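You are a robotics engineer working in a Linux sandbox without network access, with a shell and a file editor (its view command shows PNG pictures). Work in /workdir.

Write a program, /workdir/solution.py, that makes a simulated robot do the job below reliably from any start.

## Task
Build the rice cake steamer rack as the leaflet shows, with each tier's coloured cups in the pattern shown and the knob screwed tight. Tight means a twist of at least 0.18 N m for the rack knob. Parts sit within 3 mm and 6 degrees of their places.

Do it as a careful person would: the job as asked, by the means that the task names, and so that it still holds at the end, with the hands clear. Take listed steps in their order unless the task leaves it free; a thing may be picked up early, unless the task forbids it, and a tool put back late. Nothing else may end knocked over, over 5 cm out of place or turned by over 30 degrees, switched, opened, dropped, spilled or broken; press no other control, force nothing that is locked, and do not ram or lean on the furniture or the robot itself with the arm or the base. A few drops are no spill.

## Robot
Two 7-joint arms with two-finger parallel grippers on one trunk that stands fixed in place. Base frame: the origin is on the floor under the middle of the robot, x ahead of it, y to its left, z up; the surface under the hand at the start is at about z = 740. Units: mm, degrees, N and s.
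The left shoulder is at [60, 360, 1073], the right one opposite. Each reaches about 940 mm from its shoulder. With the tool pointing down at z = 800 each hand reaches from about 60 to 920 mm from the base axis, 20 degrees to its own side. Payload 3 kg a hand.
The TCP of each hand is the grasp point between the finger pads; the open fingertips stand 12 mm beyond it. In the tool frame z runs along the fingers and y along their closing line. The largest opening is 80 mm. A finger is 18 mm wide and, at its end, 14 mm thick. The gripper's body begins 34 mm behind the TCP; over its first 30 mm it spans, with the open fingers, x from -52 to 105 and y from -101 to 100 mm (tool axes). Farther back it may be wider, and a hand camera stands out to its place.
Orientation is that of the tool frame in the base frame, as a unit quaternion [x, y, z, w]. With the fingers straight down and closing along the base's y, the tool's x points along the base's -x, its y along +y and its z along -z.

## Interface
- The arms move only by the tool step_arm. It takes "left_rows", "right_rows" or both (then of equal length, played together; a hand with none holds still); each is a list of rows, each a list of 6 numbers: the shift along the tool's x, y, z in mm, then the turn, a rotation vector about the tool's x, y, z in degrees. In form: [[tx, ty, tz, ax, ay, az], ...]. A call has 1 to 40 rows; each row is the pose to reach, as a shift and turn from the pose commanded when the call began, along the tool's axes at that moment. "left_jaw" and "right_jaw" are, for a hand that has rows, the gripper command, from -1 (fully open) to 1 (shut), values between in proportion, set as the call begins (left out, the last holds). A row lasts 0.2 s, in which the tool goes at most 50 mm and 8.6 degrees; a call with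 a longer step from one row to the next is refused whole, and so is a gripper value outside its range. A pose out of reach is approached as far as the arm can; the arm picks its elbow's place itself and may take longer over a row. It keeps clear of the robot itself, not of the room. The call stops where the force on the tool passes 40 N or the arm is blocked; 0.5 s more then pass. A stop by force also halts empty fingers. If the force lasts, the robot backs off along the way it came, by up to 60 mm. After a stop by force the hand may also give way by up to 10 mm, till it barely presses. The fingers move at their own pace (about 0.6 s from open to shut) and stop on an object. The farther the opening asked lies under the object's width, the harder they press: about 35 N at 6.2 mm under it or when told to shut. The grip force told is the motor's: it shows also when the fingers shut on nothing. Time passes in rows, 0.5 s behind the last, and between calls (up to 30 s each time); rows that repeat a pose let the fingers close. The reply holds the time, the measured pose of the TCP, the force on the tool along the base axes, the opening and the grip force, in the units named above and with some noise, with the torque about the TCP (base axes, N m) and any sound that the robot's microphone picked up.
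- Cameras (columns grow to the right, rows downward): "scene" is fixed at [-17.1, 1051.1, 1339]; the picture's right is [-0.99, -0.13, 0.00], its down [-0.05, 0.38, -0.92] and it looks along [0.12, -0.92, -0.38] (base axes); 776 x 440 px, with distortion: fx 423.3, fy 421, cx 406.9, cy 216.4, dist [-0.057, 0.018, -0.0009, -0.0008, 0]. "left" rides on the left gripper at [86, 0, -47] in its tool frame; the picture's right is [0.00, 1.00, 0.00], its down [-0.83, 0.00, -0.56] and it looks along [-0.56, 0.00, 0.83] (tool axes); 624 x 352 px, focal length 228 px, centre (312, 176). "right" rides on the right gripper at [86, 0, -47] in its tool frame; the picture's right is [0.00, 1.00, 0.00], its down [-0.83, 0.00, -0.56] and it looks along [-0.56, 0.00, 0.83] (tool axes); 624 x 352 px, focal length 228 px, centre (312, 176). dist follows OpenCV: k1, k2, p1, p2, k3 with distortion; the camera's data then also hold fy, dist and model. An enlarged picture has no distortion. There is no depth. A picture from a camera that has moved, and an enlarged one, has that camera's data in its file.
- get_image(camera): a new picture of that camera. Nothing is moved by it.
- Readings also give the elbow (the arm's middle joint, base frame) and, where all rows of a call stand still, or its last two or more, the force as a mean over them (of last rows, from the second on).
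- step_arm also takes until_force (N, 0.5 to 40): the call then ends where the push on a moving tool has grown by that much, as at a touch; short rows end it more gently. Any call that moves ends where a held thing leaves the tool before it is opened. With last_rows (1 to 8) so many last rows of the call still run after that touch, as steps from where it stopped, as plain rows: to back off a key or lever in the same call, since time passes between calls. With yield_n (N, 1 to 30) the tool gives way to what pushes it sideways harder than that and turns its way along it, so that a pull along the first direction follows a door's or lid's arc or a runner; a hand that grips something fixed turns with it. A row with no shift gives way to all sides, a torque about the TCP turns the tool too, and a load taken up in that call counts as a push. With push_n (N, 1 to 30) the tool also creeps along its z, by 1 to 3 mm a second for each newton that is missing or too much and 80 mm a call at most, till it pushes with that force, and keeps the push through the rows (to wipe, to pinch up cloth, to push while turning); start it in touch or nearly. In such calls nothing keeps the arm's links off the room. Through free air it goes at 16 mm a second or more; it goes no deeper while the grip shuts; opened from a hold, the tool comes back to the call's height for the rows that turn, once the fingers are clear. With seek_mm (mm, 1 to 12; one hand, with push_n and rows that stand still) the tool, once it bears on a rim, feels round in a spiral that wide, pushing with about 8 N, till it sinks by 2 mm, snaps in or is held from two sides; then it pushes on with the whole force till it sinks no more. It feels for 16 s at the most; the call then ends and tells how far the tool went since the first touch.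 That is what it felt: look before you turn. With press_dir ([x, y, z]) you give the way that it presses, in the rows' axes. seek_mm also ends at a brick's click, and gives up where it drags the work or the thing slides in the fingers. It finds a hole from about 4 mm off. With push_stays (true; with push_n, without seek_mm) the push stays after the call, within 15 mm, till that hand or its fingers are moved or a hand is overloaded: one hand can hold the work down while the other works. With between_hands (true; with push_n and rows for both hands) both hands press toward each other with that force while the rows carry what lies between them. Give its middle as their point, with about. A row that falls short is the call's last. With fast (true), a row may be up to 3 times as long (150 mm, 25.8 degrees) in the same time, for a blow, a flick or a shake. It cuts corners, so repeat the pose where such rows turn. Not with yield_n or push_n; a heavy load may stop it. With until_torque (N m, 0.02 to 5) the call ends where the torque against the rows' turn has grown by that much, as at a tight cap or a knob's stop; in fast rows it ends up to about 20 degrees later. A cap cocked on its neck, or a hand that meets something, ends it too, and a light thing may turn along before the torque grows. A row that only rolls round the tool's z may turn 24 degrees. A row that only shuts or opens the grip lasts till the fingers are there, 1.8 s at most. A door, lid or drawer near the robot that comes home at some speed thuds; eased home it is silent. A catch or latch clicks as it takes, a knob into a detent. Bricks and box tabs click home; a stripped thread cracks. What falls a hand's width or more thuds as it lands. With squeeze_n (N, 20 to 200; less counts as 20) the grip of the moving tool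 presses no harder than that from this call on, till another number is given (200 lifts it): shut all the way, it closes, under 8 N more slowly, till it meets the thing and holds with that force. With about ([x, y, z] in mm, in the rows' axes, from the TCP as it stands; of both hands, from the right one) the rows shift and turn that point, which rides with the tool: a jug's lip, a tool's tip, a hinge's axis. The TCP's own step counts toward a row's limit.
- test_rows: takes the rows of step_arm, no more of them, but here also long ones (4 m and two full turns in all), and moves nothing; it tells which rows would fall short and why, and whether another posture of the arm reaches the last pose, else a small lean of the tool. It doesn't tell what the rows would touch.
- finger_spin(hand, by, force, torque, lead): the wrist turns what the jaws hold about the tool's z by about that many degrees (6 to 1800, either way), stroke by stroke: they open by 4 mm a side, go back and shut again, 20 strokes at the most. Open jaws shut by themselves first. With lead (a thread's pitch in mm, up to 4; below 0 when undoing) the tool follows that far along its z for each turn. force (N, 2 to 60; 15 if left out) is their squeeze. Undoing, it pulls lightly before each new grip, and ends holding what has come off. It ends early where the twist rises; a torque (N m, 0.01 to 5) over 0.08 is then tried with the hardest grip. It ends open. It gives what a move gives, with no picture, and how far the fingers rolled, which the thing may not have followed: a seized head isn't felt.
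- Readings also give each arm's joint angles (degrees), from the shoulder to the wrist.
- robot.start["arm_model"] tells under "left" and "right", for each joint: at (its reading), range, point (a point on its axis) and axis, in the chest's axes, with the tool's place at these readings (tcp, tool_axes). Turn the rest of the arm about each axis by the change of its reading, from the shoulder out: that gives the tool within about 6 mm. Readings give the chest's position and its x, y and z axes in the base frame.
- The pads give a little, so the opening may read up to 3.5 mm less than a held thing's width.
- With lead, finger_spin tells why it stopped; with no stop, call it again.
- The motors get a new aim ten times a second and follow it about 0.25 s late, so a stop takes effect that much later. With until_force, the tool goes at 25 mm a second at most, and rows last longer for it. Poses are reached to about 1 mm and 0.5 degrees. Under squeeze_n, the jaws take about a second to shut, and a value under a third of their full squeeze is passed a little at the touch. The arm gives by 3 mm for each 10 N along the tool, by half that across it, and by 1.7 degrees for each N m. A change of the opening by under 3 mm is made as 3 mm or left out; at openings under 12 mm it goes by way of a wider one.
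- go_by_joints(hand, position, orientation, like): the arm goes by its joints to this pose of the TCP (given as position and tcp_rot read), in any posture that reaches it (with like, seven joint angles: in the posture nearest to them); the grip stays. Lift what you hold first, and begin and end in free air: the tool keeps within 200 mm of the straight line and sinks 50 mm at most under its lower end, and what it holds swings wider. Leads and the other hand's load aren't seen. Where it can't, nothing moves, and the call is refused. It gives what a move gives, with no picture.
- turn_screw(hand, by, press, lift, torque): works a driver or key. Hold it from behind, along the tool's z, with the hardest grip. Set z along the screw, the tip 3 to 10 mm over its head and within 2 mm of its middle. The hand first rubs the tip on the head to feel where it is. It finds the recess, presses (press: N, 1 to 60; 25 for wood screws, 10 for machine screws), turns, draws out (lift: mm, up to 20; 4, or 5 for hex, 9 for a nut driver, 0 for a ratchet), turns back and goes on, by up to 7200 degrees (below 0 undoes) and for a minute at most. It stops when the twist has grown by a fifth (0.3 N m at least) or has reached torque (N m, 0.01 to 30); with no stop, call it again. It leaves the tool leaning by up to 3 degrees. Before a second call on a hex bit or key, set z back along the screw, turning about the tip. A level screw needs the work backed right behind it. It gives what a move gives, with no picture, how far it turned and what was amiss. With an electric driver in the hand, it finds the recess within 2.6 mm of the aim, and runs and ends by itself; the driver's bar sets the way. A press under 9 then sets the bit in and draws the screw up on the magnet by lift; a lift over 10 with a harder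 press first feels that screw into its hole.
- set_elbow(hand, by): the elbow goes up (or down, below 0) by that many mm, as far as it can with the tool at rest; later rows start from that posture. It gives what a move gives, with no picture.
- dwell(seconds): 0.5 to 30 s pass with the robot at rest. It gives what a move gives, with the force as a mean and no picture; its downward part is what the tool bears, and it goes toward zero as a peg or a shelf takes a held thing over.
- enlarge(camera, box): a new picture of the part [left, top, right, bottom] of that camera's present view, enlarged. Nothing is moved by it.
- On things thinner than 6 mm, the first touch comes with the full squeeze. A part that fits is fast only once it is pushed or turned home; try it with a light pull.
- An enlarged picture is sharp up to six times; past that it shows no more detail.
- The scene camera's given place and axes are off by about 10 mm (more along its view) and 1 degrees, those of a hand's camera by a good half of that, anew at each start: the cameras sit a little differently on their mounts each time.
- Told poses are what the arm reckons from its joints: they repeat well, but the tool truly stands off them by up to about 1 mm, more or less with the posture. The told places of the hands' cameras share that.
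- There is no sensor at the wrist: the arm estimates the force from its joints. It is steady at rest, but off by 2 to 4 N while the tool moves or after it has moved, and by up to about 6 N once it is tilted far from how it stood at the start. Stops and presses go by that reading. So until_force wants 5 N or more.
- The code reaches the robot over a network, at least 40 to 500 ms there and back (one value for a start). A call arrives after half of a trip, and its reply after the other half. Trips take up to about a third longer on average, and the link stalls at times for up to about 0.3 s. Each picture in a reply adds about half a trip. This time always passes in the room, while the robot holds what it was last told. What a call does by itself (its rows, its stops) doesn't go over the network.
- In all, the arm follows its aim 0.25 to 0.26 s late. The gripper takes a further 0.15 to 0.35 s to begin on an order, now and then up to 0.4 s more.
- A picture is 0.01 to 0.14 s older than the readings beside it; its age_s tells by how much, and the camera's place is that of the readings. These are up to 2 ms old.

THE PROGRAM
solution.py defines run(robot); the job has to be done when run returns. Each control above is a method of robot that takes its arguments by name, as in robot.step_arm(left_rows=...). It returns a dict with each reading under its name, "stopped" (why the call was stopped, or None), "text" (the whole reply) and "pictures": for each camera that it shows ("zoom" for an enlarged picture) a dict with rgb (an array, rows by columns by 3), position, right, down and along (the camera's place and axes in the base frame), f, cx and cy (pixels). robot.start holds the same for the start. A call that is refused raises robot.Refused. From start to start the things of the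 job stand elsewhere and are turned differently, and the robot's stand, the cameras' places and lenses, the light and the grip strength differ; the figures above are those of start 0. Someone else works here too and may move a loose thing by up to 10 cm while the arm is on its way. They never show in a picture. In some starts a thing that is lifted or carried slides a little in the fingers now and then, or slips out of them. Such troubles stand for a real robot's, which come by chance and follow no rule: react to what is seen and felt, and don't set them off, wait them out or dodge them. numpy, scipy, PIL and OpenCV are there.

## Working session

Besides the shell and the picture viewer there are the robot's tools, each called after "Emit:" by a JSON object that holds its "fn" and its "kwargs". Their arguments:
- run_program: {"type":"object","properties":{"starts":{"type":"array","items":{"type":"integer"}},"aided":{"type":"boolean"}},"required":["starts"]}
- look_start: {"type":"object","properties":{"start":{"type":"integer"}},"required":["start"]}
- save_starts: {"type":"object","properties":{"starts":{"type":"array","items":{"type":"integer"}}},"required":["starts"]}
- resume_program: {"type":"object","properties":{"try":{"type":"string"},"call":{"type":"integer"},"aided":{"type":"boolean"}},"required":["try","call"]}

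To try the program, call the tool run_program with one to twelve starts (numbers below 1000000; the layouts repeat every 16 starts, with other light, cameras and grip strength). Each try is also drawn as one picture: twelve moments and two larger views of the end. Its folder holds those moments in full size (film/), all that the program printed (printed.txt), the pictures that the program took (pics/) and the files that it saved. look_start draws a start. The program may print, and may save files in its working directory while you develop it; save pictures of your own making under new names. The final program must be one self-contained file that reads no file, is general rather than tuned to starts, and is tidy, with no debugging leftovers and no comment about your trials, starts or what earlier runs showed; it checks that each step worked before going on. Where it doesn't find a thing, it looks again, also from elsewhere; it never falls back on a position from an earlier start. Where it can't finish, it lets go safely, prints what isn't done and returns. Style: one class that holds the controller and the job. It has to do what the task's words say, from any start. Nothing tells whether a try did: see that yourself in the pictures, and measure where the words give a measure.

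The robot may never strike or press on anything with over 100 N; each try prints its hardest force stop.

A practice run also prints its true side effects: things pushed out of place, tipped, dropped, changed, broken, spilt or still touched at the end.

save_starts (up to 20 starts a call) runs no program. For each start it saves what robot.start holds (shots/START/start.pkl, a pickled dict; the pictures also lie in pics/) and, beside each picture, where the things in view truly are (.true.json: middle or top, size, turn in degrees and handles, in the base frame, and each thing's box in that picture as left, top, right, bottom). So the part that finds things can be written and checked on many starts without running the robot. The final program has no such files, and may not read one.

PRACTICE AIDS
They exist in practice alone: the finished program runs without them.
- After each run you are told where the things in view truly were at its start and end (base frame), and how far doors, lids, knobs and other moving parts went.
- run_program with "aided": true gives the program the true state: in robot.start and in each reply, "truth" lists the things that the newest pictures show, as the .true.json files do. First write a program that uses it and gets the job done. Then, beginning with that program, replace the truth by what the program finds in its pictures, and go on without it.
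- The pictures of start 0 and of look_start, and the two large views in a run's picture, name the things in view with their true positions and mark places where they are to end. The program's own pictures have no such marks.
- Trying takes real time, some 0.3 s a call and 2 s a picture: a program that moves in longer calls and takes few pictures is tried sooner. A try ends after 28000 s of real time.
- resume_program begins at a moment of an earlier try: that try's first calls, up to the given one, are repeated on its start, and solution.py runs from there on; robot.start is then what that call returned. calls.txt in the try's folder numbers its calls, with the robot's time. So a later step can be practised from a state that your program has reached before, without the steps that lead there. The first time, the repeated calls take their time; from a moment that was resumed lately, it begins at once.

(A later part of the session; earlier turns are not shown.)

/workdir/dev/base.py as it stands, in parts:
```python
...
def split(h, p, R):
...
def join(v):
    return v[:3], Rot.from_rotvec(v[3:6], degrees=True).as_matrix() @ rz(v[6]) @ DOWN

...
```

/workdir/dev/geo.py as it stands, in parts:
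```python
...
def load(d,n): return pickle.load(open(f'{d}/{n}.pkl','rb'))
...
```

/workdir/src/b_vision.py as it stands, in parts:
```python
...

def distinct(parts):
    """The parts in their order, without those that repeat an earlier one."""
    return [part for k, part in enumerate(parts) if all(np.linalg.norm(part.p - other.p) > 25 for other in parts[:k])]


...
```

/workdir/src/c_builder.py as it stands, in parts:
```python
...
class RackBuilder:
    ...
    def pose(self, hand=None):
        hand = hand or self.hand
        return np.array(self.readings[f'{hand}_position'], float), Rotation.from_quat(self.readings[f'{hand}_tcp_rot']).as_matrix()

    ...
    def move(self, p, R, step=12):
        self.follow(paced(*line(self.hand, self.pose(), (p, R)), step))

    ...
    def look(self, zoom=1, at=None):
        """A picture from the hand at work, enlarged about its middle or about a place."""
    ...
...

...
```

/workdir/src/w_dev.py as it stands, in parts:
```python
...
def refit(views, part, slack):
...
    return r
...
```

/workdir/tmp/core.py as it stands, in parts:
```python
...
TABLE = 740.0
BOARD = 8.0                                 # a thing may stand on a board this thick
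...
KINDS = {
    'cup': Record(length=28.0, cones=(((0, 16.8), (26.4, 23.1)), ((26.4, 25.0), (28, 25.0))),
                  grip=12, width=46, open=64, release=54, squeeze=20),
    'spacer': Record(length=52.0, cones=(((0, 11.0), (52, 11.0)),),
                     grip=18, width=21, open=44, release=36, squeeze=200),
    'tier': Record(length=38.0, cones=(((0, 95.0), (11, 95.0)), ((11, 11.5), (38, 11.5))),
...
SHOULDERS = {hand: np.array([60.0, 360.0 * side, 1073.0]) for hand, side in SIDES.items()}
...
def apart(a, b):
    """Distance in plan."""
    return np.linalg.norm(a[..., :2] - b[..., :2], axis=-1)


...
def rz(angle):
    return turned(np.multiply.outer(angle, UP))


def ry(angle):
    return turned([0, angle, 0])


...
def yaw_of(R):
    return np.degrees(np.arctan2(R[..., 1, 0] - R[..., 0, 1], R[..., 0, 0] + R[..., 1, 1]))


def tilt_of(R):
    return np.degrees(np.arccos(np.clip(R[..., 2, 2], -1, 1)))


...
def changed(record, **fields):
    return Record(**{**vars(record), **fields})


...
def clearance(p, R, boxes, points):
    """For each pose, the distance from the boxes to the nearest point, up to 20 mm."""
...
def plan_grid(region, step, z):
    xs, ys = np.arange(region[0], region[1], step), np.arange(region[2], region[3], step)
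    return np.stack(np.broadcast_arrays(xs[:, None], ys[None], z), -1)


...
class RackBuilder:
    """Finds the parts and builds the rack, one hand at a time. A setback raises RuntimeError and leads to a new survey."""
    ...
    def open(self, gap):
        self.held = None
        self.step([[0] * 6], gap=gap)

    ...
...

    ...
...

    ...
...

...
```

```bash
        """Which points are beside the rack and not under or behind the leaflet."""
        free = apart(points, self.rack.p) > 105 + margin
        if self.leaflet:
            local = (points - self.leaflet.p) @ self.leaflet.R
            free &= (local[..., 0] < -5 - margin) | (np.abs(local[..., 1]) > self.leaflet.half + margin)
        return free

    def vacant(self, points, margin=0):
        """Which points are on the open table and clear of the loose parts."""
        free = self.open_table(points, margin)
        for part in self.loose:
            free &= apart(points, part.p) > margin + (95 if part.kind == 'tier' else 30)
        return free

    def find_loose(self, views, close_views):
        """Finds the parts that the empty seats still need, on the table or astray on the rack."""
        def keep(parts, count):
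            for part in parts:
                part.merit -= 0.15 * sum(apart(part.p, p) < 20 for p in self.doubted)
            self.loose += distinct(sorted(parts, key=lambda part: -part.merit))[:count]

        self.loose = []
        if not self.tier.filled:
            keep([Record(kind='tier', colour=None, p=plate.p + TIER_MIDDLE * plate.R[:, 2], R=plate.R, merit=plate.bore)
                  for plate in survey_plates(views) if self.open_table(plate.p)], 1)
        table = plan_grid(WORK_AREA, 4.0, TABLE + 18)
        rack = plan_grid(around(self.rack.p, 130), 4.0, self.top_plate()[2] + 19)
        astray = apart(rack, self.rack.p) < 105
        for seat in self.upper + [self.knob] if self.tier.filled else self.lower:
            astray &= ~(seat.filled & (apart(rack, self.part_in(seat).p) < 25))
        for kind, colour in [('cup', colour) for colour in HUES] + [('knob', None)]:
            count = sum((seat.kind, seat.colour, seat.filled) == (kind, colour, False) for seat in self.seats)
            if count:
                found = find_round(views, kind, colour, table, self.open_table(table) if colour else self.vacant(table), count)
                if close_views and len(found) < count:
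                    found += [part for part in find_round(close_views, kind, colour, rack, astray, count)
                              if not any(seat.filled and np.linalg.norm(self.part_in(seat).p - part.p) < 8 for seat in self.seats)]
                keep(found, count)
        if not self.spacer.filled:
            keep(find_spacers(views, self.vacant), 1)

    def notice_newcomers(self, view, part):
        """Adds cups that have come to stand near a part since the survey; tells whether there are any."""
        grid = plan_grid(around(part.p, 130), 4.0, TABLE + 18)
        allowed = self.vacant(grid, 10) & self.open_table(grid, 25)
        found = [cup for colour in HUES for cup in find_round([view], 'cup', colour, grid, allowed, 1) if self.vacant(cup.p, 10)]
        self.loose += found
        return bool(found)

    def forget(self, part):
        self.loose = [other for other in self.loose if other.kind != part.kind or np.linalg.norm(other.p - part.p) > 15]

    # ------------------------------------------------------------ the rack

    def top_plate(self):
        return self.rack.p + TIER_RISE * self.tier.filled * UP

    def part_in(self, seat):
        """The part as it is to sit."""
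        return Record(kind=seat.kind, colour=seat.colour, p=self.rack.p + rz(self.rack.yaw) @ seat.offset,
                      R=rz(self.rack.yaw + 60 * seat.ring))

    def track_rack(self, view, radius):
        """Measures the rack anew by its top plate; tells whether the picture shows that within the radius."""
        top = self.top_plate()
        plates = [plate for plate in find_plates(view, top, rz(self.rack.yaw), radius, (1.0, 0.25)) if abs(plate.p[2] - top[2]) < 4]
        if plates:
            turn = wrap(yaw_of(plates[0].R) - self.rack.yaw, 60)
            if not self.tier.filled or apart(plates[0].p, top) > 8:
                self.rack.base_yaw += turn
            self.rack.p, self.rack.yaw = np.r_[plates[0].p[:2], self.rack.p[2]], self.rack.yaw + turn
        return bool(plates)

    def find_rack(self):
        """Looks for the rack from two sides, and from farther off if need be; gives the pictures that show it as it stands."""
        views = []
        for look in INSPECTION_LOOKS + CALIBRATION_LOOKS + INSPECTION_LOOKS:
            view, before = self.look_at_rack(*look), self.rack.p
            if self.track_rack(view, 140):
                views = views * bool(apart(before, self.rack.p) < 4) + [view]
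            if len(views) == 2:
                return views
        raise RuntimeError('the rack is not in sight')

    def sits(self, views, seat):
        """Whether the pictures show the right part upright in the seat."""
        ideal = self.part_in(seat)
        sunk = THREAD * (seat is self.knob and self.tight)
        fit = refit(views, changed(ideal, p=ideal.p - sunk * UP), (4, 3, 5))
        height = fit.p[2] - ideal.p[2]
        return bool(fit.quality > 0.45 and apart(fit.p, ideal.p) < 3.2 and tilt_of(fit.R) < 6.5
                    and -3.5 - THREAD * (seat is self.knob) < height < 3.5)

    def check_seats(self):
        """Finds the rack and notes which of the seats in sight are rightly filled; gives the pictures."""
        views = self.find_rack()
        for seat in self.upper if self.tier.filled else self.lower:
            seat.filled = self.sits(views, seat)
        if self.knob.filled and not self.tight:
            self.knob.filled = self.sits(views, self.knob)
        return views

    def inspect(self):
        filled = [seat for seat in self.seats if seat.filled]
        self.check_seats()
        for seat in filled:
            if not seat.filled:
                raise RuntimeError(f'a {seat.kind} is not in its place')

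    # ------------------------------------------------------------ planning

    def obstacles(self, leaving_out=()):
        parts = [part for part in self.loose if all(np.linalg.norm(part.p - other.p) > 15 for other in leaving_out)]
        parts += [self.part_in(seat) for seat in self.seats if seat.filled]
        parts.append(Record(kind='base', p=self.rack.p + (KINDS['base'].length / 2 - BASE_HEIGHT) * UP, R=LEVEL))
        return np.vstack([points_of(part) for part in parts] + ([self.leaflet.face] if self.leaflet else []))

    def best_pose(self, hand, hold, target, gap, obstacles, extra=0.0):
        """The easiest pose in which a hand has this hold of a part at the target; the part may be spun about its axis."""
        R = target.R @ rz(SPINS) @ hold.R.T
        p, boxes = target.p - R @ hold.p, hand_boxes(gap)
        reaches = np.array([reach(hand, p + height * UP, R) for height in (0, 60, max(TABLE + 180 - target.p[2], 0))])
        near, far, twist, lean = reaches.min(0), reaches.max(0), np.abs(posture(hand, p, R)[:, 5]), tilt_of(R @ DOWN)
        lowest = p[:, 2] - depth_below(R, boxes)
        cost = (extra + (np.maximum(270 - near, 0) / 25) ** 2 + (np.maximum(far - 670, 0) / 20) ** 2 + (twist / 110) ** 4
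                + (lean / 30) ** 2 + (np.maximum(TABLE + BOARD + 5 - lowest, 0) / 4) ** 2)
        floor = min(TABLE + BOARD + 1, points_of(target)[:, 2].min() - 1)
        ok = (near > 215) & (far < 715) & (twist < 140) & (lean < 75) & (lowest > floor)
        room = np.zeros(len(p))
        room[ok] = clearance(p[ok], R[ok], boxes, obstacles[apart(obstacles, target.p) < 320])
        cost = np.where(room > 0.4, cost + (np.maximum(14 - room, 0) / 5) ** 2, np.inf)
        for other, q, Q in self.unreached:
            cost += 20 * ((other == hand) & (apart(p, q) < 40) & (angle_between(R, Q) < 20))
        if hand == self.hand and apart(self.pose()[0], target.p) < 40:
            cost += angle_between(R, self.pose()[1]) / 10
        best = cost.argmin()
        return Record(p=p[best], R=R[best], cost=cost[best])

    def plan(self, parts, targets):
        """The hand, hold and part for the easiest way to bring one of the parts to one of the targets, if there is any."""
        shape = KINDS[parts[0].kind]
        if parts[0].kind == 'spacer':
            parts = parts + [changed(part, R=part.R @ ry(180)) for part in parts]
        at_target, at_part = self.obstacles(parts), [self.obstacles([part]) for part in parts]
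        best = Record(cost=np.inf)
        for hand in self.hands():
            change = 2.0 * (hand != self.hand)
            for hold in holds_of(parts[0].kind):
                put = min((self.best_pose(hand, hold, target, shape.release, at_target).cost for target in targets), default=np.inf)
                for part, obstacles in zip(parts, at_part) if change + put < best.cost else ():
                    for gap in (shape.open, shape.open - 7):
                        take = self.best_pose(hand, hold, part, gap, obstacles, extra=4.0 * (gap < shape.open))
                        if change + put + take.cost < best.cost:
                            best = Record(hand=hand, hold=hold, part=part, gap=gap, cost=change + put + take.cost)
        return best if best.cost < np.inf else None

    def target_for(self, seat):
        """Where the part for a seat is let go."""
        part = self.part_in(seat)
        return changed(part, p=part.p + SPACER_SLIDE * (seat is self.spacer) * UP)

    def free_targets(self, kind):
        """Flat, free places near the rack to stand a part on."""
        spots, rough = self.spots
        cost = np.where(self.vacant(spots, 50), rough + 1e-4 * apart(spots, self.rack.p), np.inf)
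        targets = []
        while len(targets) < 6 and cost.min() < np.inf:
            spot = spots[cost.argmin()]
            cost[apart(spots, spot) < 70] = np.inf
            targets.append(Record(kind=kind, p=spot + KINDS[kind].length / 2 * UP, R=LEVEL))
        return targets

    def pose_over(self, seat, hold):
        askew = 30.0 * (SPINS % 60 > 0) * (seat is self.tier and hold is self.held)
        pose = self.best_pose(self.hand, hold, self.target_for(seat), KINDS[seat.kind].release, self.obstacles(), askew)
        if pose.cost == np.inf:
            raise RuntimeError(f'the {seat.kind} cannot be put in place as it is held')
        return pose.p, pose.R

    # ------------------------------------------------------------ handling

    def fill(self, seat):
        """Brings a part to the seat; one that cannot go there in one grip, or is astray on the rack, is first stood on the table."""
        for _ in range(6):
            astray = [part for part in self.loose if apart(part.p, self.rack.p) < 100][:1]
            parts = astray or [part for part in self.loose if (part.kind, part.colour) == (seat.kind, seat.colour)]
            if not parts:
                raise RuntimeError(f"no {' '.join(filter(None, (seat.colour, seat.kind)))} is in sight")
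            direct = None if astray else self.plan(parts, [self.target_for(seat)])
            plan = direct or (parts[0].kind != 'tier' and self.plan(parts, self.free_targets(parts[0].kind)))
            if not plan:
                raise RuntimeError(f'there is no way to take the {parts[0].kind}')
            self.use(plan.hand)
            if seat is self.tier:
                self.hover_over(seat, plan.hold)        # once held, the tier hides the base
            if self.pick(plan):
                if direct:
                    return self.place(seat)
                self.put_down()
        raise RuntimeError(f'the {seat.kind} would not go to its place')

    def grasp_pose(self, plan, part):
        """The pose that grips the part, and the place from which the fingers come down on it."""
        pose = self.best_pose(self.hand, plan.hold, part, plan.gap, self.obstacles([part]))
        if pose.cost == np.inf:
            raise RuntimeError(f'there is no room to grip the {part.kind}')
        return pose.p, pose.R, pose.p + 55 * unit(UP - pose.R[2, 1] * pose.R[:, 1])

    def pick(self, plan):
        """Takes the planned part; gives False, with nothing touched, if things there are not as they were."""
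        part = plan.part
        p, R, hover = self.grasp_pose(plan, part)
        self.travel(hover, R, gap=plan.gap)
        views = [self.look()]
        moved = self.notice_newcomers(views[0], part)
        fit = refit(views, part, (4, 2, 6))
        if fit.quality > 0.4 and not moved:
            self.move(hover, R)
            views.append(self.look(1 if part.kind == 'tier' else 2, fit.p))
            fit = refit(views, fit, (3, 2, 5))
        if fit.quality < 0.5:
            self.forget(part)
            self.doubted.append(part.p)
        if fit.quality < 0.5 or moved:
            return False
        if tilt_of(fit.R) < 8 and part.kind != 'tier':
            fit = refit(views, changed(fit, R=rz(yaw_of(fit.R))), (2, 2, 0.2))
        p, R, hover = self.grasp_pose(plan, fit)
        if angle_between(R, self.pose()[1]) > 25:
            self.travel(hover, R)
        self.settle(hover, R, 1.0)
        if not self.touch(p, R):
            self.settle(p, R, 0.5)
        elif np.linalg.norm(self.pose()[0] - p) > 5:
            raise RuntimeError(f'the hand met something on its way to the {part.kind}')
        p, R = self.pose()
        self.shut(part.kind)
        self.forget(part)
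        self.origin = fit
        self.held = changed(fit, p=((fit.p - p) @ R) * [1, 0, 1], R=R.T @ fit.R if part.kind == 'tier' else plan.hold.R)
        self.rise()
        return True

    def measure_hold(self, view):
        """Measures how the part lies in the fingers, where it may have slid or turned."""
        p, R = view.tool
        guess = changed(self.held, p=p + R @ self.held.p, R=R @ self.held.R)
        fit = refit([view], guess, (2, 2, 4))
        if fit.quality < 0.7:
            others = [refit([view], changed(guess, p=p + turn @ (guess.p - p) - slide * UP, R=turn @ guess.R), (3, 3, 6))
                      for turn in turned(np.outer((0, -15, 15), R[:, 1])) for slide in (0, 6)]
            fit = max([fit] + others, key=lambda other: other.quality)
        if fit.quality > 0.5:
            self.held = changed(fit, p=(fit.p - p) @ R, R=R.T @ fit.R)

    def hover_over(self, seat, hold):
        """Brings the hand over a seat and measures the rack from there, or else from the side; gives the picture."""
        self.travel(*self.pose_over(seat, hold))
        view = self.look()
        if not (self.held and seat is self.tier) and not self.track_rack(view, 14):
            self.find_rack()
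            self.travel(*self.pose_over(seat, hold if not self.held else self.held))
            view = self.look()
        return view

    def place(self, seat):
        for _ in range(3):
            self.measure_hold(self.hover_over(seat, self.held))
            p, R = self.pose_over(seat, self.held)
            if angle_between(R, self.pose()[1]) > 12:
                continue
            if self.lower_into_ring(p, R) if seat.kind == 'cup' else self.lower_onto_rod(seat, p, R):
                break
        else:
            raise RuntimeError(f'the {seat.kind} did not go home')
        self.open(KINDS[seat.kind].release)
        seat.filled = True
        self.rise()
        if seat.kind == 'cup':
            view = self.look()
            self.track_rack(view, 14)
            if not self.sits([view], seat):
                self.inspect()

    def lower_into_ring(self, p, R):
        self.settle(*self.lifted(p, R), 2.0)
        self.settle(p + 22 * UP, R, 0.5)
        self.touch(p + 0.3 * UP, R)
        return self.pose()[0][2] < p[2] + 3.5

    def lower_onto_rod(self, seat, p, R):
        """Threads the held part onto the rod, feeling for it if the part lands on its top; tells whether it went home."""
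        foot = self.target_for(seat).p[2] - KINDS[seat.kind].length / 2
        meeting = p + (self.rack.p[2] + ROD_TOP - foot) * UP

        def sunk(depth, step):
            met = self.touch(np.r_[self.pose()[0][:2], meeting[2] - depth], R, step)
            return meeting[2] - self.pose()[0][2], met

        self.settle(*self.lifted(p, R), 2.0)
        self.settle(meeting + 5 * UP, R)
        if sunk(5.5, 2)[0] < 3.5:
            self.step([[0] * 6] * 3, push_n=8, seek_mm=4, press_dir=(-UP @ self.pose()[1]).tolist())
            if meeting[2] - self.pose()[0][2] < 3.5:
                return False
        home = meeting[2] - p[2]
        depth, met = sunk(home + 5 * (seat is not self.spacer), 4)
        return abs(depth - home) < 3.5 and (met or seat is self.spacer)

    def put_down(self):
        """Stands the held part on a free place; the tier goes back to where it lay."""
        kind = self.held.kind
        self.rise()
        self.measure_hold(self.look())
        obstacles, targets = self.obstacles(), [self.origin] if kind == 'tier' else self.free_targets(kind) or [self.origin]
        poses = [self.best_pose(self.hand, self.held, target, KINDS[kind].release, obstacles, k / 2) for k, target in enumerate(targets)]
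        pose = min(poses, key=lambda pose: pose.cost)
        if pose.cost == np.inf:
            R = rz(heading(targets[0].p - SHOULDERS[self.hand])) @ DOWN
            pose = Record(p=np.r_[targets[0].p[:2], TABLE + depth_below(R, hand_boxes(64, self.held))], R=R)
        self.travel(pose.p, pose.R)
        self.touch(pose.p - 6 * UP, pose.R)
        p, R = self.pose()
        self.loose.append(changed(self.held, p=p + R @ self.held.p, R=R @ self.held.R))
        self.open(KINDS[kind].release)
        self.rise()

    def let_go(self):
        if self.held:
            self.put_down()
        elif self.reading('gripper_force') > 5:
            self.open(self.reading('finger_gap') + 10)
        self.rise()

    # ------------------------------------------------------------ turning things on the rod

    def straddle(self, kind, height, twist):
        """Brings the open fingers straight down round a part on the rod; gives the pose."""
        self.use(min(SIDES, key=lambda hand: abs(reach(hand, self.rack.p + height * UP, DOWN) - 480) + 100 * (hand != self.hand)))
        R = rz(middle_yaw(self.hand, heading(self.rack.p - SHOULDERS[self.hand])) + twist) @ DOWN
        self.travel(self.rack.p + height * UP, R, gap=KINDS[kind].release)
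        if not self.track_rack(self.look(), 14):
            raise RuntimeError('the rack is no longer where it was')
        p = self.rack.p + height * UP
        self.settle(*self.lifted(p, R), 1.0)
        if self.touch(p, R):
            raise RuntimeError(f'the hand met something on its way to the {kind}')
        self.settle(p, R)
        return p, R

    def align_tier(self):
        """Turns the tier by its hub till its rings are over those of the base."""
        for _ in range(3):
            if abs(wrap(self.rack.yaw - self.rack.base_yaw, 60)) < 2.5:
                return
            self.straddle('tier', self.tier.offset[2] + KINDS['tier'].grip + 2, 0)
            self.shut('tier')
            skew = wrap(self.rack.yaw - self.rack.base_yaw, 60)
            self.roll(skew, 3)
            self.rack.yaw -= skew
            self.open(KINDS['tier'].release)
            self.inspect()
        raise RuntimeError('the tier would not line up with the base')

    def press(self, force):
        """Presses down on what the fingers grip, so that the rack does not turn on the table."""
        depth = np.clip((force - self.reading('ft_force')[2]) / 1.9, -16, 16)
        self.step([[0, 0, share * depth, 0, 0, 0] for share in (0.5, 1, 1)])

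    def screw_knob(self):
        p, R = self.straddle('knob', self.knob.offset[2] + KINDS['knob'].grip - THREAD / 2, STROKE / 2)
        for _ in range(16):
            self.shut('knob')
            self.press(20)
            free = self.reading('moment')[2]
            if self.roll(STROKE, 12, until_torque=0.3) or self.reading('moment')[2] > free + 0.25:
                self.tight = self.nip_up()
            self.press(0)
            self.open(KINDS['knob'].release)
            if self.tight:
                return self.rise()
            self.roll(posture(self.hand, *self.pose())[5] - STROKE / 2, 22)
            self.settle(p, R, 0.5)
        raise RuntimeError('the knob does not come tight')

    def nip_up(self):
        """Turns on in small steps, never back; tells whether the knob bears a firm twist."""
        self.press(27)
        enough, firm = np.clip(self.reading('moment')[2] + 0.25, 0.35, 0.42), 0
        for _ in range(16):
            self.step([[0, 0, 0, 0, 0, angle] for angle in (1, 2, 2, 2)])
            firm = firm + 1 if self.reading('moment')[2] > enough else 0
            if firm == 2:
                return True
        return False


def run(robot):
    RackBuilder(robot).run()
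E
cat > src/w_dev.py <<'E'


# ======== development wrapper (not part of the final program)
import pickle, time, traceback
np.set_printoptions(precision=1, suppress=True, linewidth=220)
_LOG, _VIEWS, _S = [], [], Record(truth=[], calls=0, b=None)
def log(*a):
    _LOG.append('%6.1f #%d ' % (_S.b.readings['time_s'], _S.calls) + ' '.join('%.2f' % x if isinstance(x, (float, np.floating)) else str(x) for x in a))
class Proxy:
    def __init__(s, r): s._r = r; s.start = r.start; s.Refused = r.Refused
    def __getattr__(s, n):
        def f(**k):
            _S.calls += 1
            rep = getattr(s._r, n)(**k)
            if n in ('get_image', 'enlarge'): _S.truth = rep.get('truth') or []
            else:
                extra = [l for l in rep['text'].split('\n') if l and not l.startswith(('left_', 'right_', 'time', 'chest', 'left joints', 'right joints', 'head pan'))]
                h = _S.b.hand
                if extra or rep['stopped']: log('   reply', h, rep[h + '_position'], rep[h + '_ft_force'], rep[h + '_finger_gap'], str(extra)[:330], (rep['stopped'] or '')[:60])
            return rep
        return f
def tr(kind, p, colour=None):
    c = [t for t in _S.truth if {'base': 'rack base'}.get(kind, kind) in t['name'] and (not colour or colour in t['name']) and 'yaw' in t]
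    if not c: return 'T?'
    t = min(c, key=lambda t: np.linalg.norm(np.array(t['centre']) - p))
    return 'err%s T.tilt%d T.yaw%d' % (p - t['centre'], t['tilt'], t['yaw'])
def show(q): return '%s %s %s tilt%.1f q%.2f' % (q.colour or '', q.kind, q.p, tilt_of(q.R), getattr(q, 'quality', -1))
def hook(name, after=None, before=None):
    f = getattr(RackBuilder, name)
    def g(s, *a, **k):
        if before: before(s, *a, **k)
        r = f(s, *a, **k)
        if after: after(s, r, *a, **k)
        return r
    setattr(RackBuilder, name, g)
def _look(s, v, *a, **k):
    v.call = _S.calls
    _VIEWS.append(dict(call=_S.calls, hand=v.hand, told=v.told, tool=v.tool, gap=v.gap, f=v.f, centre=v.centre, truth=_S.truth, held=s.held and vars(s.held).copy(), time=s.readings['time_s']))
hook('look', _look)
def _survey(s, r):
    log('SURVEY', s.surveys, 'rack', s.rack.p, s.rack.yaw, 'leaflet', s.leaflet and (s.leaflet.p, round(s.leaflet.half)), 'mounts', s.mount_error)
    seen = {(t['name'], tuple(t['centre'])): t for v in _VIEWS[-20:] for t in v['truth'] if 'centre' in t}
    keep, _S.truth = _S.truth, list(seen.values())
    for q in s.loose: log('    ', show(q), 'm%.2f' % q.merit, tr(q.kind, q.p, q.colour))
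    _S.truth = keep
hook('survey', _survey)
hook('plan', lambda s, r, parts, t: log('PLAN', len(t), r and (r.hand, show(r.part), 'pitch %.0f' % np.degrees(np.arctan2(r.hold.R[0, 2], -r.hold.R[2, 2])), r.gap, round(r.cost, 1))))
hook('track_rack', lambda s, r, v, rad: log('  track', r, rad, s.rack.p, s.rack.yaw, s.rack.base_yaw, tr('tier', s.top_plate() + 16 * UP) if s.tier.filled else tr('base', s.rack.p + 45 * UP)))
hook('shut', lambda s, r, k: log('  shut', k, s.reading('position'), s.reading('finger_gap'), s.reading('gripper_force')))
hook('measure_hold', lambda s, r, v: log('  hold', s.held.p, s.held.R[:, 2].round(3).tolist(), s.reading('finger_gap')), lambda s, v: log('  hold before', s.held.p, s.held.R[:, 2].round(3).tolist()))
hook('sits', lambda s, r, v, seat: seat.filled and log('  sits', r, seat.colour, seat.ring, 'off', _S.fit.p - s.part_in(seat).p))
hook('lower_into_ring', lambda s, r, p, R: log('  ring', r, s.pose()[0] - p, s.reading('ft_force'), 'joints', np.round(s.reading('joint angles'))))
hook('lower_onto_rod', lambda s, r, seat, p, R: log('  ROD', seat.kind, r, s.pose()[0] - p, s.reading('ft_force')))
hook('press', lambda s, r, f: log('  press', f, s.reading('position'), s.reading('ft_force'), 'Mz', s.reading('moment')[2]))
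hook('roll', lambda s, r, a, st, **k: log('  roll', float(a), 'twist', posture(s.hand, *s.pose())[5], s.reading('ft_force'), 'Mz', s.reading('moment')[2]))
hook('nip_up', lambda s, r: log('  NIP', r, _S.mz[-18:]), lambda s: setattr(_S, 'mz', []))
_S.mz = []
hook('step', lambda s, r, *a, **k: _S.mz.append(s.reading('moment')[2]))
hook('notice_newcomers', lambda s, r, v, p: r and log('  NEWCOMER', show(s.loose[-1]), tr('cup', s.loose[-1].p, s.loose[-1].colour)))
_refit = refit
def refit(views, part, slack):
    r = _S.fit = _refit(views, part, slack)
    if r.quality > 0.3 or slack != (4, 3, 5): log('    fit', len(views), slack, show(r), tr(r.kind, r.p, r.colour))
    return r
_print = print
def print(*a):
    log('PRINT', *a); _print('%.0f' % _S.b.readings['time_s'], *a)
def run(robot):
    b = _S.b = RackBuilder(Proxy(robot)); t0 = time.time()
    try:
        b.run()
        if 'after_run' in globals(): after_run(b)
    except Exception:
        _print(traceback.format_exc()[-900:]); _LOG.append(traceback.format_exc())
    finally:
        open('dev.txt', 'w').write('\n'.join(_LOG) + '\n')
        pickle.dump((_VIEWS, b.mount_error), open('views.pkl', 'wb'))
        _print('real %.0f s, %d calls' % (time.time() - t0, _S.calls))
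E
cat > mk.sh <<'E'
#!/bin/bash
cd /workdir
cat src/a_geometry.py src/b_vision.py src/c_builder.py > tmp/core.py
cat tmp/core.py "$@" > solution.py
python -c "import ast;ast.parse(open('solution.py').read())" && wc solution.py
E
chmod +x mk.sh && ./mk.sh src/w_dev.py
cat > tmp/off1.py <<'E'
import sys,pickle,time; sys.path.insert(0,'tmp')
from core import *
import core
np.set_printoptions(precision=1,suppress=True,linewidth=220)
mounts=pickle.load(open('tmp/mounts.pkl','rb'))
def get(s,n,h=None):
    h=h or ('left' if 'left' in n or n.startswith('cup') else 'right')
    p,last,tr=pickle.load(open(f'runs/005_start{s}/{n}.pkl','rb'))
    rgb=np.asarray(p['rgb'],np.float32)
    v=Record(hand=h,told=camera_pose(p),tool=(np.array(last[h+'_position']),Rotation.from_quat(last[h+'_tcp_rot']).as_matrix()),gap=last[h+'_finger_gap'],rgb=rgb,grey=np.log(rgb.mean(2)+8),maps={},f=p['f'],centre=np.array([p['cx'],p['cy']])-.5,truth=tr)
    aim(v,mounts[s,h]); return v
def truth(views):
    out={}
    for v in views:
        for t in v.truth:
            if 'yaw' in t: out[t['name'],tuple(np.round(np.array(t['centre'][:2])/3))if 'cup' in t['name'] else 0]=t
    return list(out.values())
def builder(s):
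    V=[get(s,f'sur_{h}{i}') for h in ('left','right') for i in range(4)]; T=truth(V)
    b=RackBuilder(Record(start=pickle.load(open('shots/5/start.pkl','rb'))))
    B=[t for t in T if 'rack base' in t['name']][0]
    b.rack=Record(p=np.r_[B['centre'][:2],755.],yaw=B['yaw'],base_yaw=B['yaw'])
    b.leaflet=find_leaflet(V); b.spots=flat_spots(V)
    return b,V,T
if __name__=='__main__':
  for s in map(int,sys.argv[1:]):
    t0=time.time(); b,V,T=builder(s); b.find_loose(V,[])
    print(s,'%.0fs'%(time.time()-t0),len(b.loose),[(p.p,round(p.bore,2),p.count) for p in survey_plates(V)])
    for q in b.loose:
        t=min([t for t in T if q.kind in t['name']],key=lambda t:np.linalg.norm(q.p-t['centre']))
        if q.kind!='cup' or np.linalg.norm(q.p-t['centre'])>3 or abs(tilt_of(q.R)-t['tilt'])>6 or q.quality<.7: print('   ',q.kind,q.colour,q.p-t['centre'],int(tilt_of(q.R)),t['tilt'],round(q.merit,2))
    if s>0:
        S=[pl for i in range(4) for pl in find_plates(get(s,f'cal_right{i}'),b.rack.p,rz(b.rack.yaw),40,(10,1),12)[:1]]
        if len(S)>2: print('   cal',calibrate(S),mounts[s,'right'])
    pickle.dump((b.rack,b.leaflet,b.spots,b.loose),open(f'tmp/world{s}.pkl','wb'))
E
(python tmp/off1.py 17 18 22 23 > tmp/o1.txt 2>&1 & python tmp/off1.py 25 28 29 30 > tmp/o2.txt 2>&1; wait); cat tmp/o1.txt tmp/o2.txt
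```

```text
 1369  8540 68403 solution.py
17 13s 15 [(array([ 537.4, -360.9,  751.1]), np.float32(1.67), np.int64(28)), (array([553. , -80.1, 755.2]), np.float32(-0.05), np.int64(30))]
    tier None [ 0.4 -0.9  0.1] 0 0 1.67
    cup purple [ 0.1  0.3 -0.6] 2 0 1.3
    knob None [-0.9 -0.3 -0.9] 9 0 1.5
    spacer None [-1.2 -0.3  0.6] 95 90 0.8
   cal (array([-0.3, -7.1, -4.3,  0. , -0.3, -0.6]), namespace(p=array([553., -80., 755.]), yaw=np.float64(-101.63088663432418)), np.float64(0.26835808238698267)) [-0.3 -7.1 -4.3  0.  -0.3 -0.6]
18 14s 15 [(array([ 573.6, -101.8,  754.8]), np.float32(-0.29), np.int64(28)), (array([ 517.5, -314. ,  750.8]), np.float32(1.59), np.int64(28))]
    tier None [-0.4  1.  -0.2] 0 0 1.59
    cup purple [-2.8  3.5  8.5] 19 0 1.25
    cup yellow [-3.5 -0.6  2.9] 5 0 1.46
    knob None [-1.5  0.5  1. ] 0 0 1.37
    spacer None [-0.1  1.7 -0.6] 0 0 1.06
   cal (array([-1. ,  3.8,  2.3,  0.1,  0.2, -0.1]), namespace(p=array([ 573.6, -101.9,  755. ]), yaw=np.float64(-90.33993615235862)), np.float64(0.30885764075488403)) [-1.   3.8  2.3  0.1  0.2 -0.1]
22 13s 15 [(array([ 566. , -242.5,  751. ]), np.float32(1.58), np.int64(29)), (array([556.2,  61.1, 754.6]), np.float32(-0.22), np.int64(30))]
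    tier None [-0.9 -0.5  0. ] 0 0 1.58
    knob None [-0.3 -1.6 -1.5] 3 0 1.25
    spacer None [-0.8 -0.4 -0.3] 87 90 0.85
   cal (array([-4. ,  5.8,  5.2, -0.4,  0.3,  0.3]), namespace(p=array([557.1,  60.7, 755. ]), yaw=np.float64(-91.5978259693139)), np.float64(0.11465456320192866)) [-4.   5.8  5.2 -0.4  0.3  0.3]
23 11s 15 [(array([476.2,  73.2, 754.7]), np.float32(-0.16), np.int64(27)), (array([ 424.7, -164.4,  750.6]), np.float32(1.05), np.int64(30))]
    tier None [-0.3  0.7 -0.4] 0 0 1.05
    knob None [-0.1  0.2  0.4] 1 0 1.43
    spacer None [-0.4  0.3 -0.4] 0 0 1.06
   cal (array([-0.3,  2.7, -6.1,  0.5, -0.3, -0.4]), namespace(p=array([476.6,  73. , 755. ]), yaw=np.float64(-83.30940178953144)), np.float64(0.21471509191350957)) [-0.3  2.6 -6.1  0.5 -0.3 -0.4]
25 15s 15 [(array([ 604.6, -425.2,  750.8]), np.float32(0.85), np.int64(24)), (array([ 585.8, -166.1,  754.7]), np.float32(-0.01), np.int64(30))]
    tier None [-0.4 -0.2 -0.2] 0 0 0.85
    knob None [-1.6 -2.2 -3.7] 10 0 1.52
    spacer None [-0.1  0.6 -1.2] 1 0 1.05
   cal (array([ 1.1,  3.3, -1.5, -0.5,  0.2, -0. ]), namespace(p=array([ 586.2, -166. ,  755. ]), yaw=np.float64(-90.25935436329519)), np.float64(0.22469013539755872)) [ 1.1  3.3 -1.5 -0.4  0.2 -0. ]
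28 12s 15 [(array([517.6,  60. , 754.7]), np.float32(-0.04), np.int64(26)), (array([ 543.4, -231.7,  751.1]), np.float32(1.22), np.int64(29))]
    tier None [0.4 0.3 0.1] 0 0 1.22
    cup pink [0.2 1.2 1.1] 8 0 1.46
    cup yellow [-1.2  2.5  2. ] 10 0 1.36
    knob None [-1.4  0.6  1. ] 7 0 1.3
    spacer None [ 0.2 -0.5 -0.8] 1 0 1.02
   cal (array([-3.3, -1.2, 10.3, -0.4, -0.6, -0.1]), namespace(p=array([517.6,  59.5, 755. ]), yaw=np.float64(-90.14138594929919)), np.float64(0.4545676302198709)) [-3.3 -1.1 10.3 -0.3 -0.6 -0.1]
29 13s 15 [(array([ 618.7, -285.4,  750.9]), np.float32(1.24), np.int64(27)), (array([615. , -13.5, 754.6]), np.float32(0.03), np.int64(30)), (array([527.2,  11.5, 755.2]), np.float32(-0.1), np.int64(30))]
    tier None [ 0.7 -0.4 -0.1] 0 0 1.24
    cup yellow [-0.8 -1.3  3.7] 5 0 1.4
    knob None [-1.   0.8  0.1] 5 0 1.22
    spacer None [-1.5 -0.   0.4] 92 90 0.82
   cal (array([ 3.2, -2.3,  4.5, -0.7, -0.1,  0.2]), namespace(p=array([614.8, -13.4, 755. ]), yaw=np.float64(-97.1280565884081)), np.float64(0.21939711050555116)) [ 3.2 -2.3  4.5 -0.7 -0.1  0.2]
30 12s 15 [(array([ 400.5, -490. ,  750.8]), np.float32(0.63), np.int64(28)), (array([ 530.6, -111. ,  755.1]), np.float32(-0.02), np.int64(28))]
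    tier None [-1.6 -2.2  0.8] 4 5 0.63
    cup pink [ 0.4 -0.3  1. ] 8 0 1.45
    cup yellow [1.1 1.1 0.3] 8 0 1.36
    knob None [ 0.1 -0.9  1.3] 0 0 1.36
    spacer None [-0.1 -1.5 -1. ] 1 0 0.96
   cal (array([-2. , -0.7, -3.8, -0.5,  0.3,  0.4]), namespace(p=array([ 530.8, -110.7,  755. ]), yaw=np.float64(-94.82136202789641)), np.float64(0.396421775757176)) [-2.1 -0.7 -3.8 -0.5  0.3  0.4]
```

```bash
cd /workdir && cat > tmp/off2.py <<'E'
import sys,pickle,time,json,glob; sys.path.insert(0,'tmp')
from core import *
np.set_printoptions(precision=0,suppress=True,linewidth=220)
def world(s):
    T={}
    for f in glob.glob(f'shots/{s}/pics/*.true.json'):
        d=json.load(open(f)); d=d if isinstance(d,list) else d.get('things',d)
        for t in d:
            if 'yaw' in t: T[t['name'],tuple(t['centre'])]=t
    T=list(T.values())
    b=RackBuilder(Record(start=pickle.load(open('shots/5/start.pkl','rb'))))
    real={1:17,2:18,6:22,7:23,9:25,12:28,13:29,14:30}
    if s in real:
        b.rack,b.leaflet,b.spots,b.loose=pickle.load(open(f'tmp/world{real[s]}.pkl','rb')); return b
    B=[t for t in T if 'rack base' in t['name']][0]
    b.rack=Record(p=np.r_[B['centre'][:2],755.],yaw=B['yaw'],base_yaw=B['yaw'])
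    L=[t for t in T if 'leaflet' in t['name']]
    if L:
        L=min(L,key=lambda t:abs(t['centre'][1])); R=rz(L['yaw']+90.); p=np.r_[(np.array(L['centre'])-98*R[:,0])[:2],740]
        b.leaflet=Record(p=p,R=R,half=215,face=np.array([p+R@[.57*z,y,z] for y in np.linspace(-215,215,38) for z in np.linspace(0,265,26)]))
    g=plan_grid((360,700,-380,420),16.,740.).reshape(-1,3); b.spots=g,np.zeros(len(g))
    for t in T:
        for k in ('cup','spacer','tier','knob'):
            if k in t['name']: b.loose.append(Record(kind=k,colour=t['name'].split()[0] if k=='cup' else None,p=np.array(t['centre'],float),R=rz(float(t['yaw']))@ry(t['tilt'])))
    return b
for s in map(int,sys.argv[1:]):
    b=world(s); t0=time.time(); out=[]
    for seats in b.steps.values():
        for seat in sorted(seats,key=lambda seat:-apart(b.part_in(seat).p,SHOULDERS['left'])):
            for _ in range(3):
                parts=[p for p in b.loose if (p.kind,p.colour)==(seat.kind,seat.colour)]
                if not parts: out.append('MISSING'); break
                plan=b.plan(parts,[b.target_for(seat)]); direct=plan
                if not plan: T=b.free_targets(seat.kind); plan=b.plan(parts,T)
                if not plan: out.append('NOPLAN%s'%parts[0].p); break
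                b.hand=plan.hand; b.forget(plan.part)
                out.append('%s%s%s%+d:%.0f'%('' if direct else 'RELAY%s'%plan.part.p[:2],seat.kind[0],plan.hand[0].upper(),round(np.degrees(np.arctan2(plan.hold.R[0,2],-plan.hold.R[2,2]))),plan.cost))
                if direct: break
                b.loose.append(changed(T[0],colour=seat.colour))
            seat.filled=True
    print(s,'%.0fs'%(time.time()-t0),' '.join(out))
E
(python tmp/off2.py 0 1 2 3 4 5 6 7 > tmp/o1.txt 2>&1 & python tmp/off2.py 8 9 10 11 12 13 14 15 > tmp/o2.txt 2>&1; wait); cat tmp/o1.txt tmp/o2.txt
```

```text
0 4s cR+0:4 cR+0:2 cL+0:4 cL+0:2 cL+0:2 cL+0:8 sL+45:5 tR+0:4 cR+0:3 cR+0:3 cR-8:3 cR-8:3 cR-8:3 cL+0:8 kL-25:2
1 5s cL+0:2 cL+0:2 cL+0:3 cL+0:3 cL+0:3 cR-8:10 sL-55:17 tR+0:4 cL+0:5 cL-8:3 cL+0:3 cL+0:3 cL-8:4 cL+16:7 kL+8:0
2 5s cL+0:2 cL+0:2 cL+0:2 cL+0:2 cL+0:2 cL+0:6 sR+45:7 tR+0:2 cR+0:3 cR+8:3 cR-8:4 cL+0:5 cL+0:3 cL-25:9 kL+0:0
3 4s cL+0:2 cL+0:2 cL+0:2 cL+0:2 cL+8:3 cL+0:6 MISSING tR+0:4 cR+0:3 cL+0:5 cL+0:3 cL+0:3 cL+0:3 cL+0:6 kL-16:1
4 5s cL+0:2 cL+0:2 cL+0:3 cR+0:5 cL-25:9 cR-8:10 sR+45:5 tR+0:2 cR+0:3 cR+0:3 cR-8:3 cL+0:5 cL+0:3 cL+0:6 MISSING
5 6s cL+0:2 cL+0:2 cL+0:2 cL+0:2 cL+0:2 cL-8:6 sL+45:5 tR+0:4 cR+0:3 cR+0:3 cL+0:5 cL+0:3 cL+0:3 cL+0:6 kL+35:3
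6 5s cL+0:2 cL+0:2 cL+0:2 cL+0:2 cR+0:4 cL+0:8 sL+70:16 tL-8:2 cL+0:3 cL+0:3 cL+0:3 cL+0:3 cL+0:3 cL-16:7 kL+0:0
7 6s cL+0:2 cL+0:2 cL+0:2 cL+0:2 cR+0:4 cR-8:8 sR+45:5 tR+0:2 cR-8:3 cR+8:3 cL+0:5 cL+0:3 cL+0:3 cL+0:6 kL+0:0
8 5s cL+0:2 cL+0:2 cL+0:2 cL+0:2 cL-8:3 cL+0:6 sL+45:5 tL+0:2 cL+0:3 cL-8:3 cL+0:3 cL+0:3 cL-8:4 cL+25:7 kL+0:0
9 5s cR+0:4 cR+0:2 cL+0:4 cL+0:2 cL-8:3 cL-25:9 sR+0:9 tR+0:2 cR+0:3 cR+0:3 cR+0:3 cR-8:3 cL+0:5 cL-25:8 kR-8:2
10 4s cL+0:2 cL+0:2 cL+0:2 cL+0:2 cL+0:3 cL+0:7 sL+45:5 tL-25:3 cL+0:3 cL+0:3 cL+0:3 cL+0:3 cL+0:3 cL+0:7 MISSING
11 4s cL+0:2 cL+0:2 cL+0:3 cL+0:2 cL-16:5 cL-16:9 MISSING tL+0:2 cL+0:3 cL+0:3 cL+0:3 cL+16:5 cL+0:3 cL+0:6 MISSING
12 6s cL+0:2 cL+0:2 cL+0:2 cL+16:4 cR+0:4 cL-8:8 sL+45:5 tL-8:2 cL+0:3 cL+0:3 cL+0:3 cL+25:6 cL-8:4 cR-25:11 kR+0:0
13 5s cL+0:2 cL+0:3 cL+0:2 cL+0:2 cL+0:2 cL+0:6 sL-45:14 tR+0:4 cR+0:3 cR+0:3 cR+0:3 cL+0:5 cL+0:3 cL+16:7 kL+0:0
14 5s cL+0:2 cL+0:2 cL+0:2 cL+0:2 cR+0:4 cR-8:8 sR+0:7 tR+0:2 cR+0:3 cR+8:3 cR+0:3 cR-8:4 cL+0:5 cL+0:6 kL+0:0
15 5s cL+0:2 cL+0:2 cL+0:2 cL+0:2 cR+0:4 cL+0:8 sL+45:5 tL+0:2 cL+0:3 cL+0:3 cL+0:3 cL+0:3 cL+0:3 cL+25:7 MISSING
```

```bash
cd /workdir && python - <<'E'
import re
p='src/c_builder.py'; s=open(p).read()
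s=s.replace("""        room = np.zeros(len(p))
        room[ok] = clearance(p[ok], R[ok], boxes, obstacles[apart(obstacles, target.p) < 320])
""","""        room, away = np.zeros(len(p)), apart(obstacles, target.p)
        room[ok] = clearance(p[ok], R[ok], boxes, obstacles[(away > 6) & (away < 320)])     # the rod goes inside a part
""")
s=s.replace("(lean / 30) ** 2","(lean / 22) ** 2").replace("change = 2.0 *","change = 2.5 *")
s=s.replace("""        fit = refit(views, part, (4, 2, 6))
        if fit.quality > 0.4 and not moved:
            self.move(hover, R)
            views.append(self.look(1 if part.kind == 'tier' else 2, fit.p))
            fit = refit(views, fit, (3, 2, 5))
""","""        fit = refit_resting(views, part)
        if fit.quality > 0.4 and not moved:
            self.move(hover, R)
            views.append(self.look(1 if part.kind == 'tier' else 2, fit.p))
            fit = refit_resting(views, changed(fit, R=part.R))
""")
s=s.replace("""        if tilt_of(fit.R) < 8 and part.kind != 'tier':
            fit = refit(views, changed(fit, R=rz(yaw_of(fit.R))), (2, 2, 0.2))
""","")
open(p,'w').write(s)
p='src/b_vision.py'; s=open(p).read()
s=s.replace('''def distinct(parts):''','''def refit_resting(views, part):
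    """A loose part measured anew: upright on the table or a board, unless it fits clearly better in another pose."""
    fits = [refit(views, part, (4, 2.5, 6))]
    for support in (TABLE, TABLE + BOARD) if part.kind != 'tier' and tilt_of(part.R) < 45 else ():
        upright = changed(part, p=np.r_[part.p[:2], support + KINDS[part.kind].length / 2], R=rz(yaw_of(part.R)))
        fits.append(refit(views, upright, (4, 0.5, 0.2)))
    return max(fits, key=lambda fit: fit.quality - 0.05 * (fit is fits[0]))


def distinct(parts):''')
open(p,'w').write(s)
p='src/w_dev.py'; s=open(p).read()
s=s.replace("if r.quality > 0.3 or slack != (4, 3, 5): log","if r.quality > 0.3 or slack not in ((4, 3, 5), (4, .5, .2)): log")
open(p,'w').write(s)
E
./mk.sh src/w_dev.py
```

```text
 1376  8609 68905 solution.py
```

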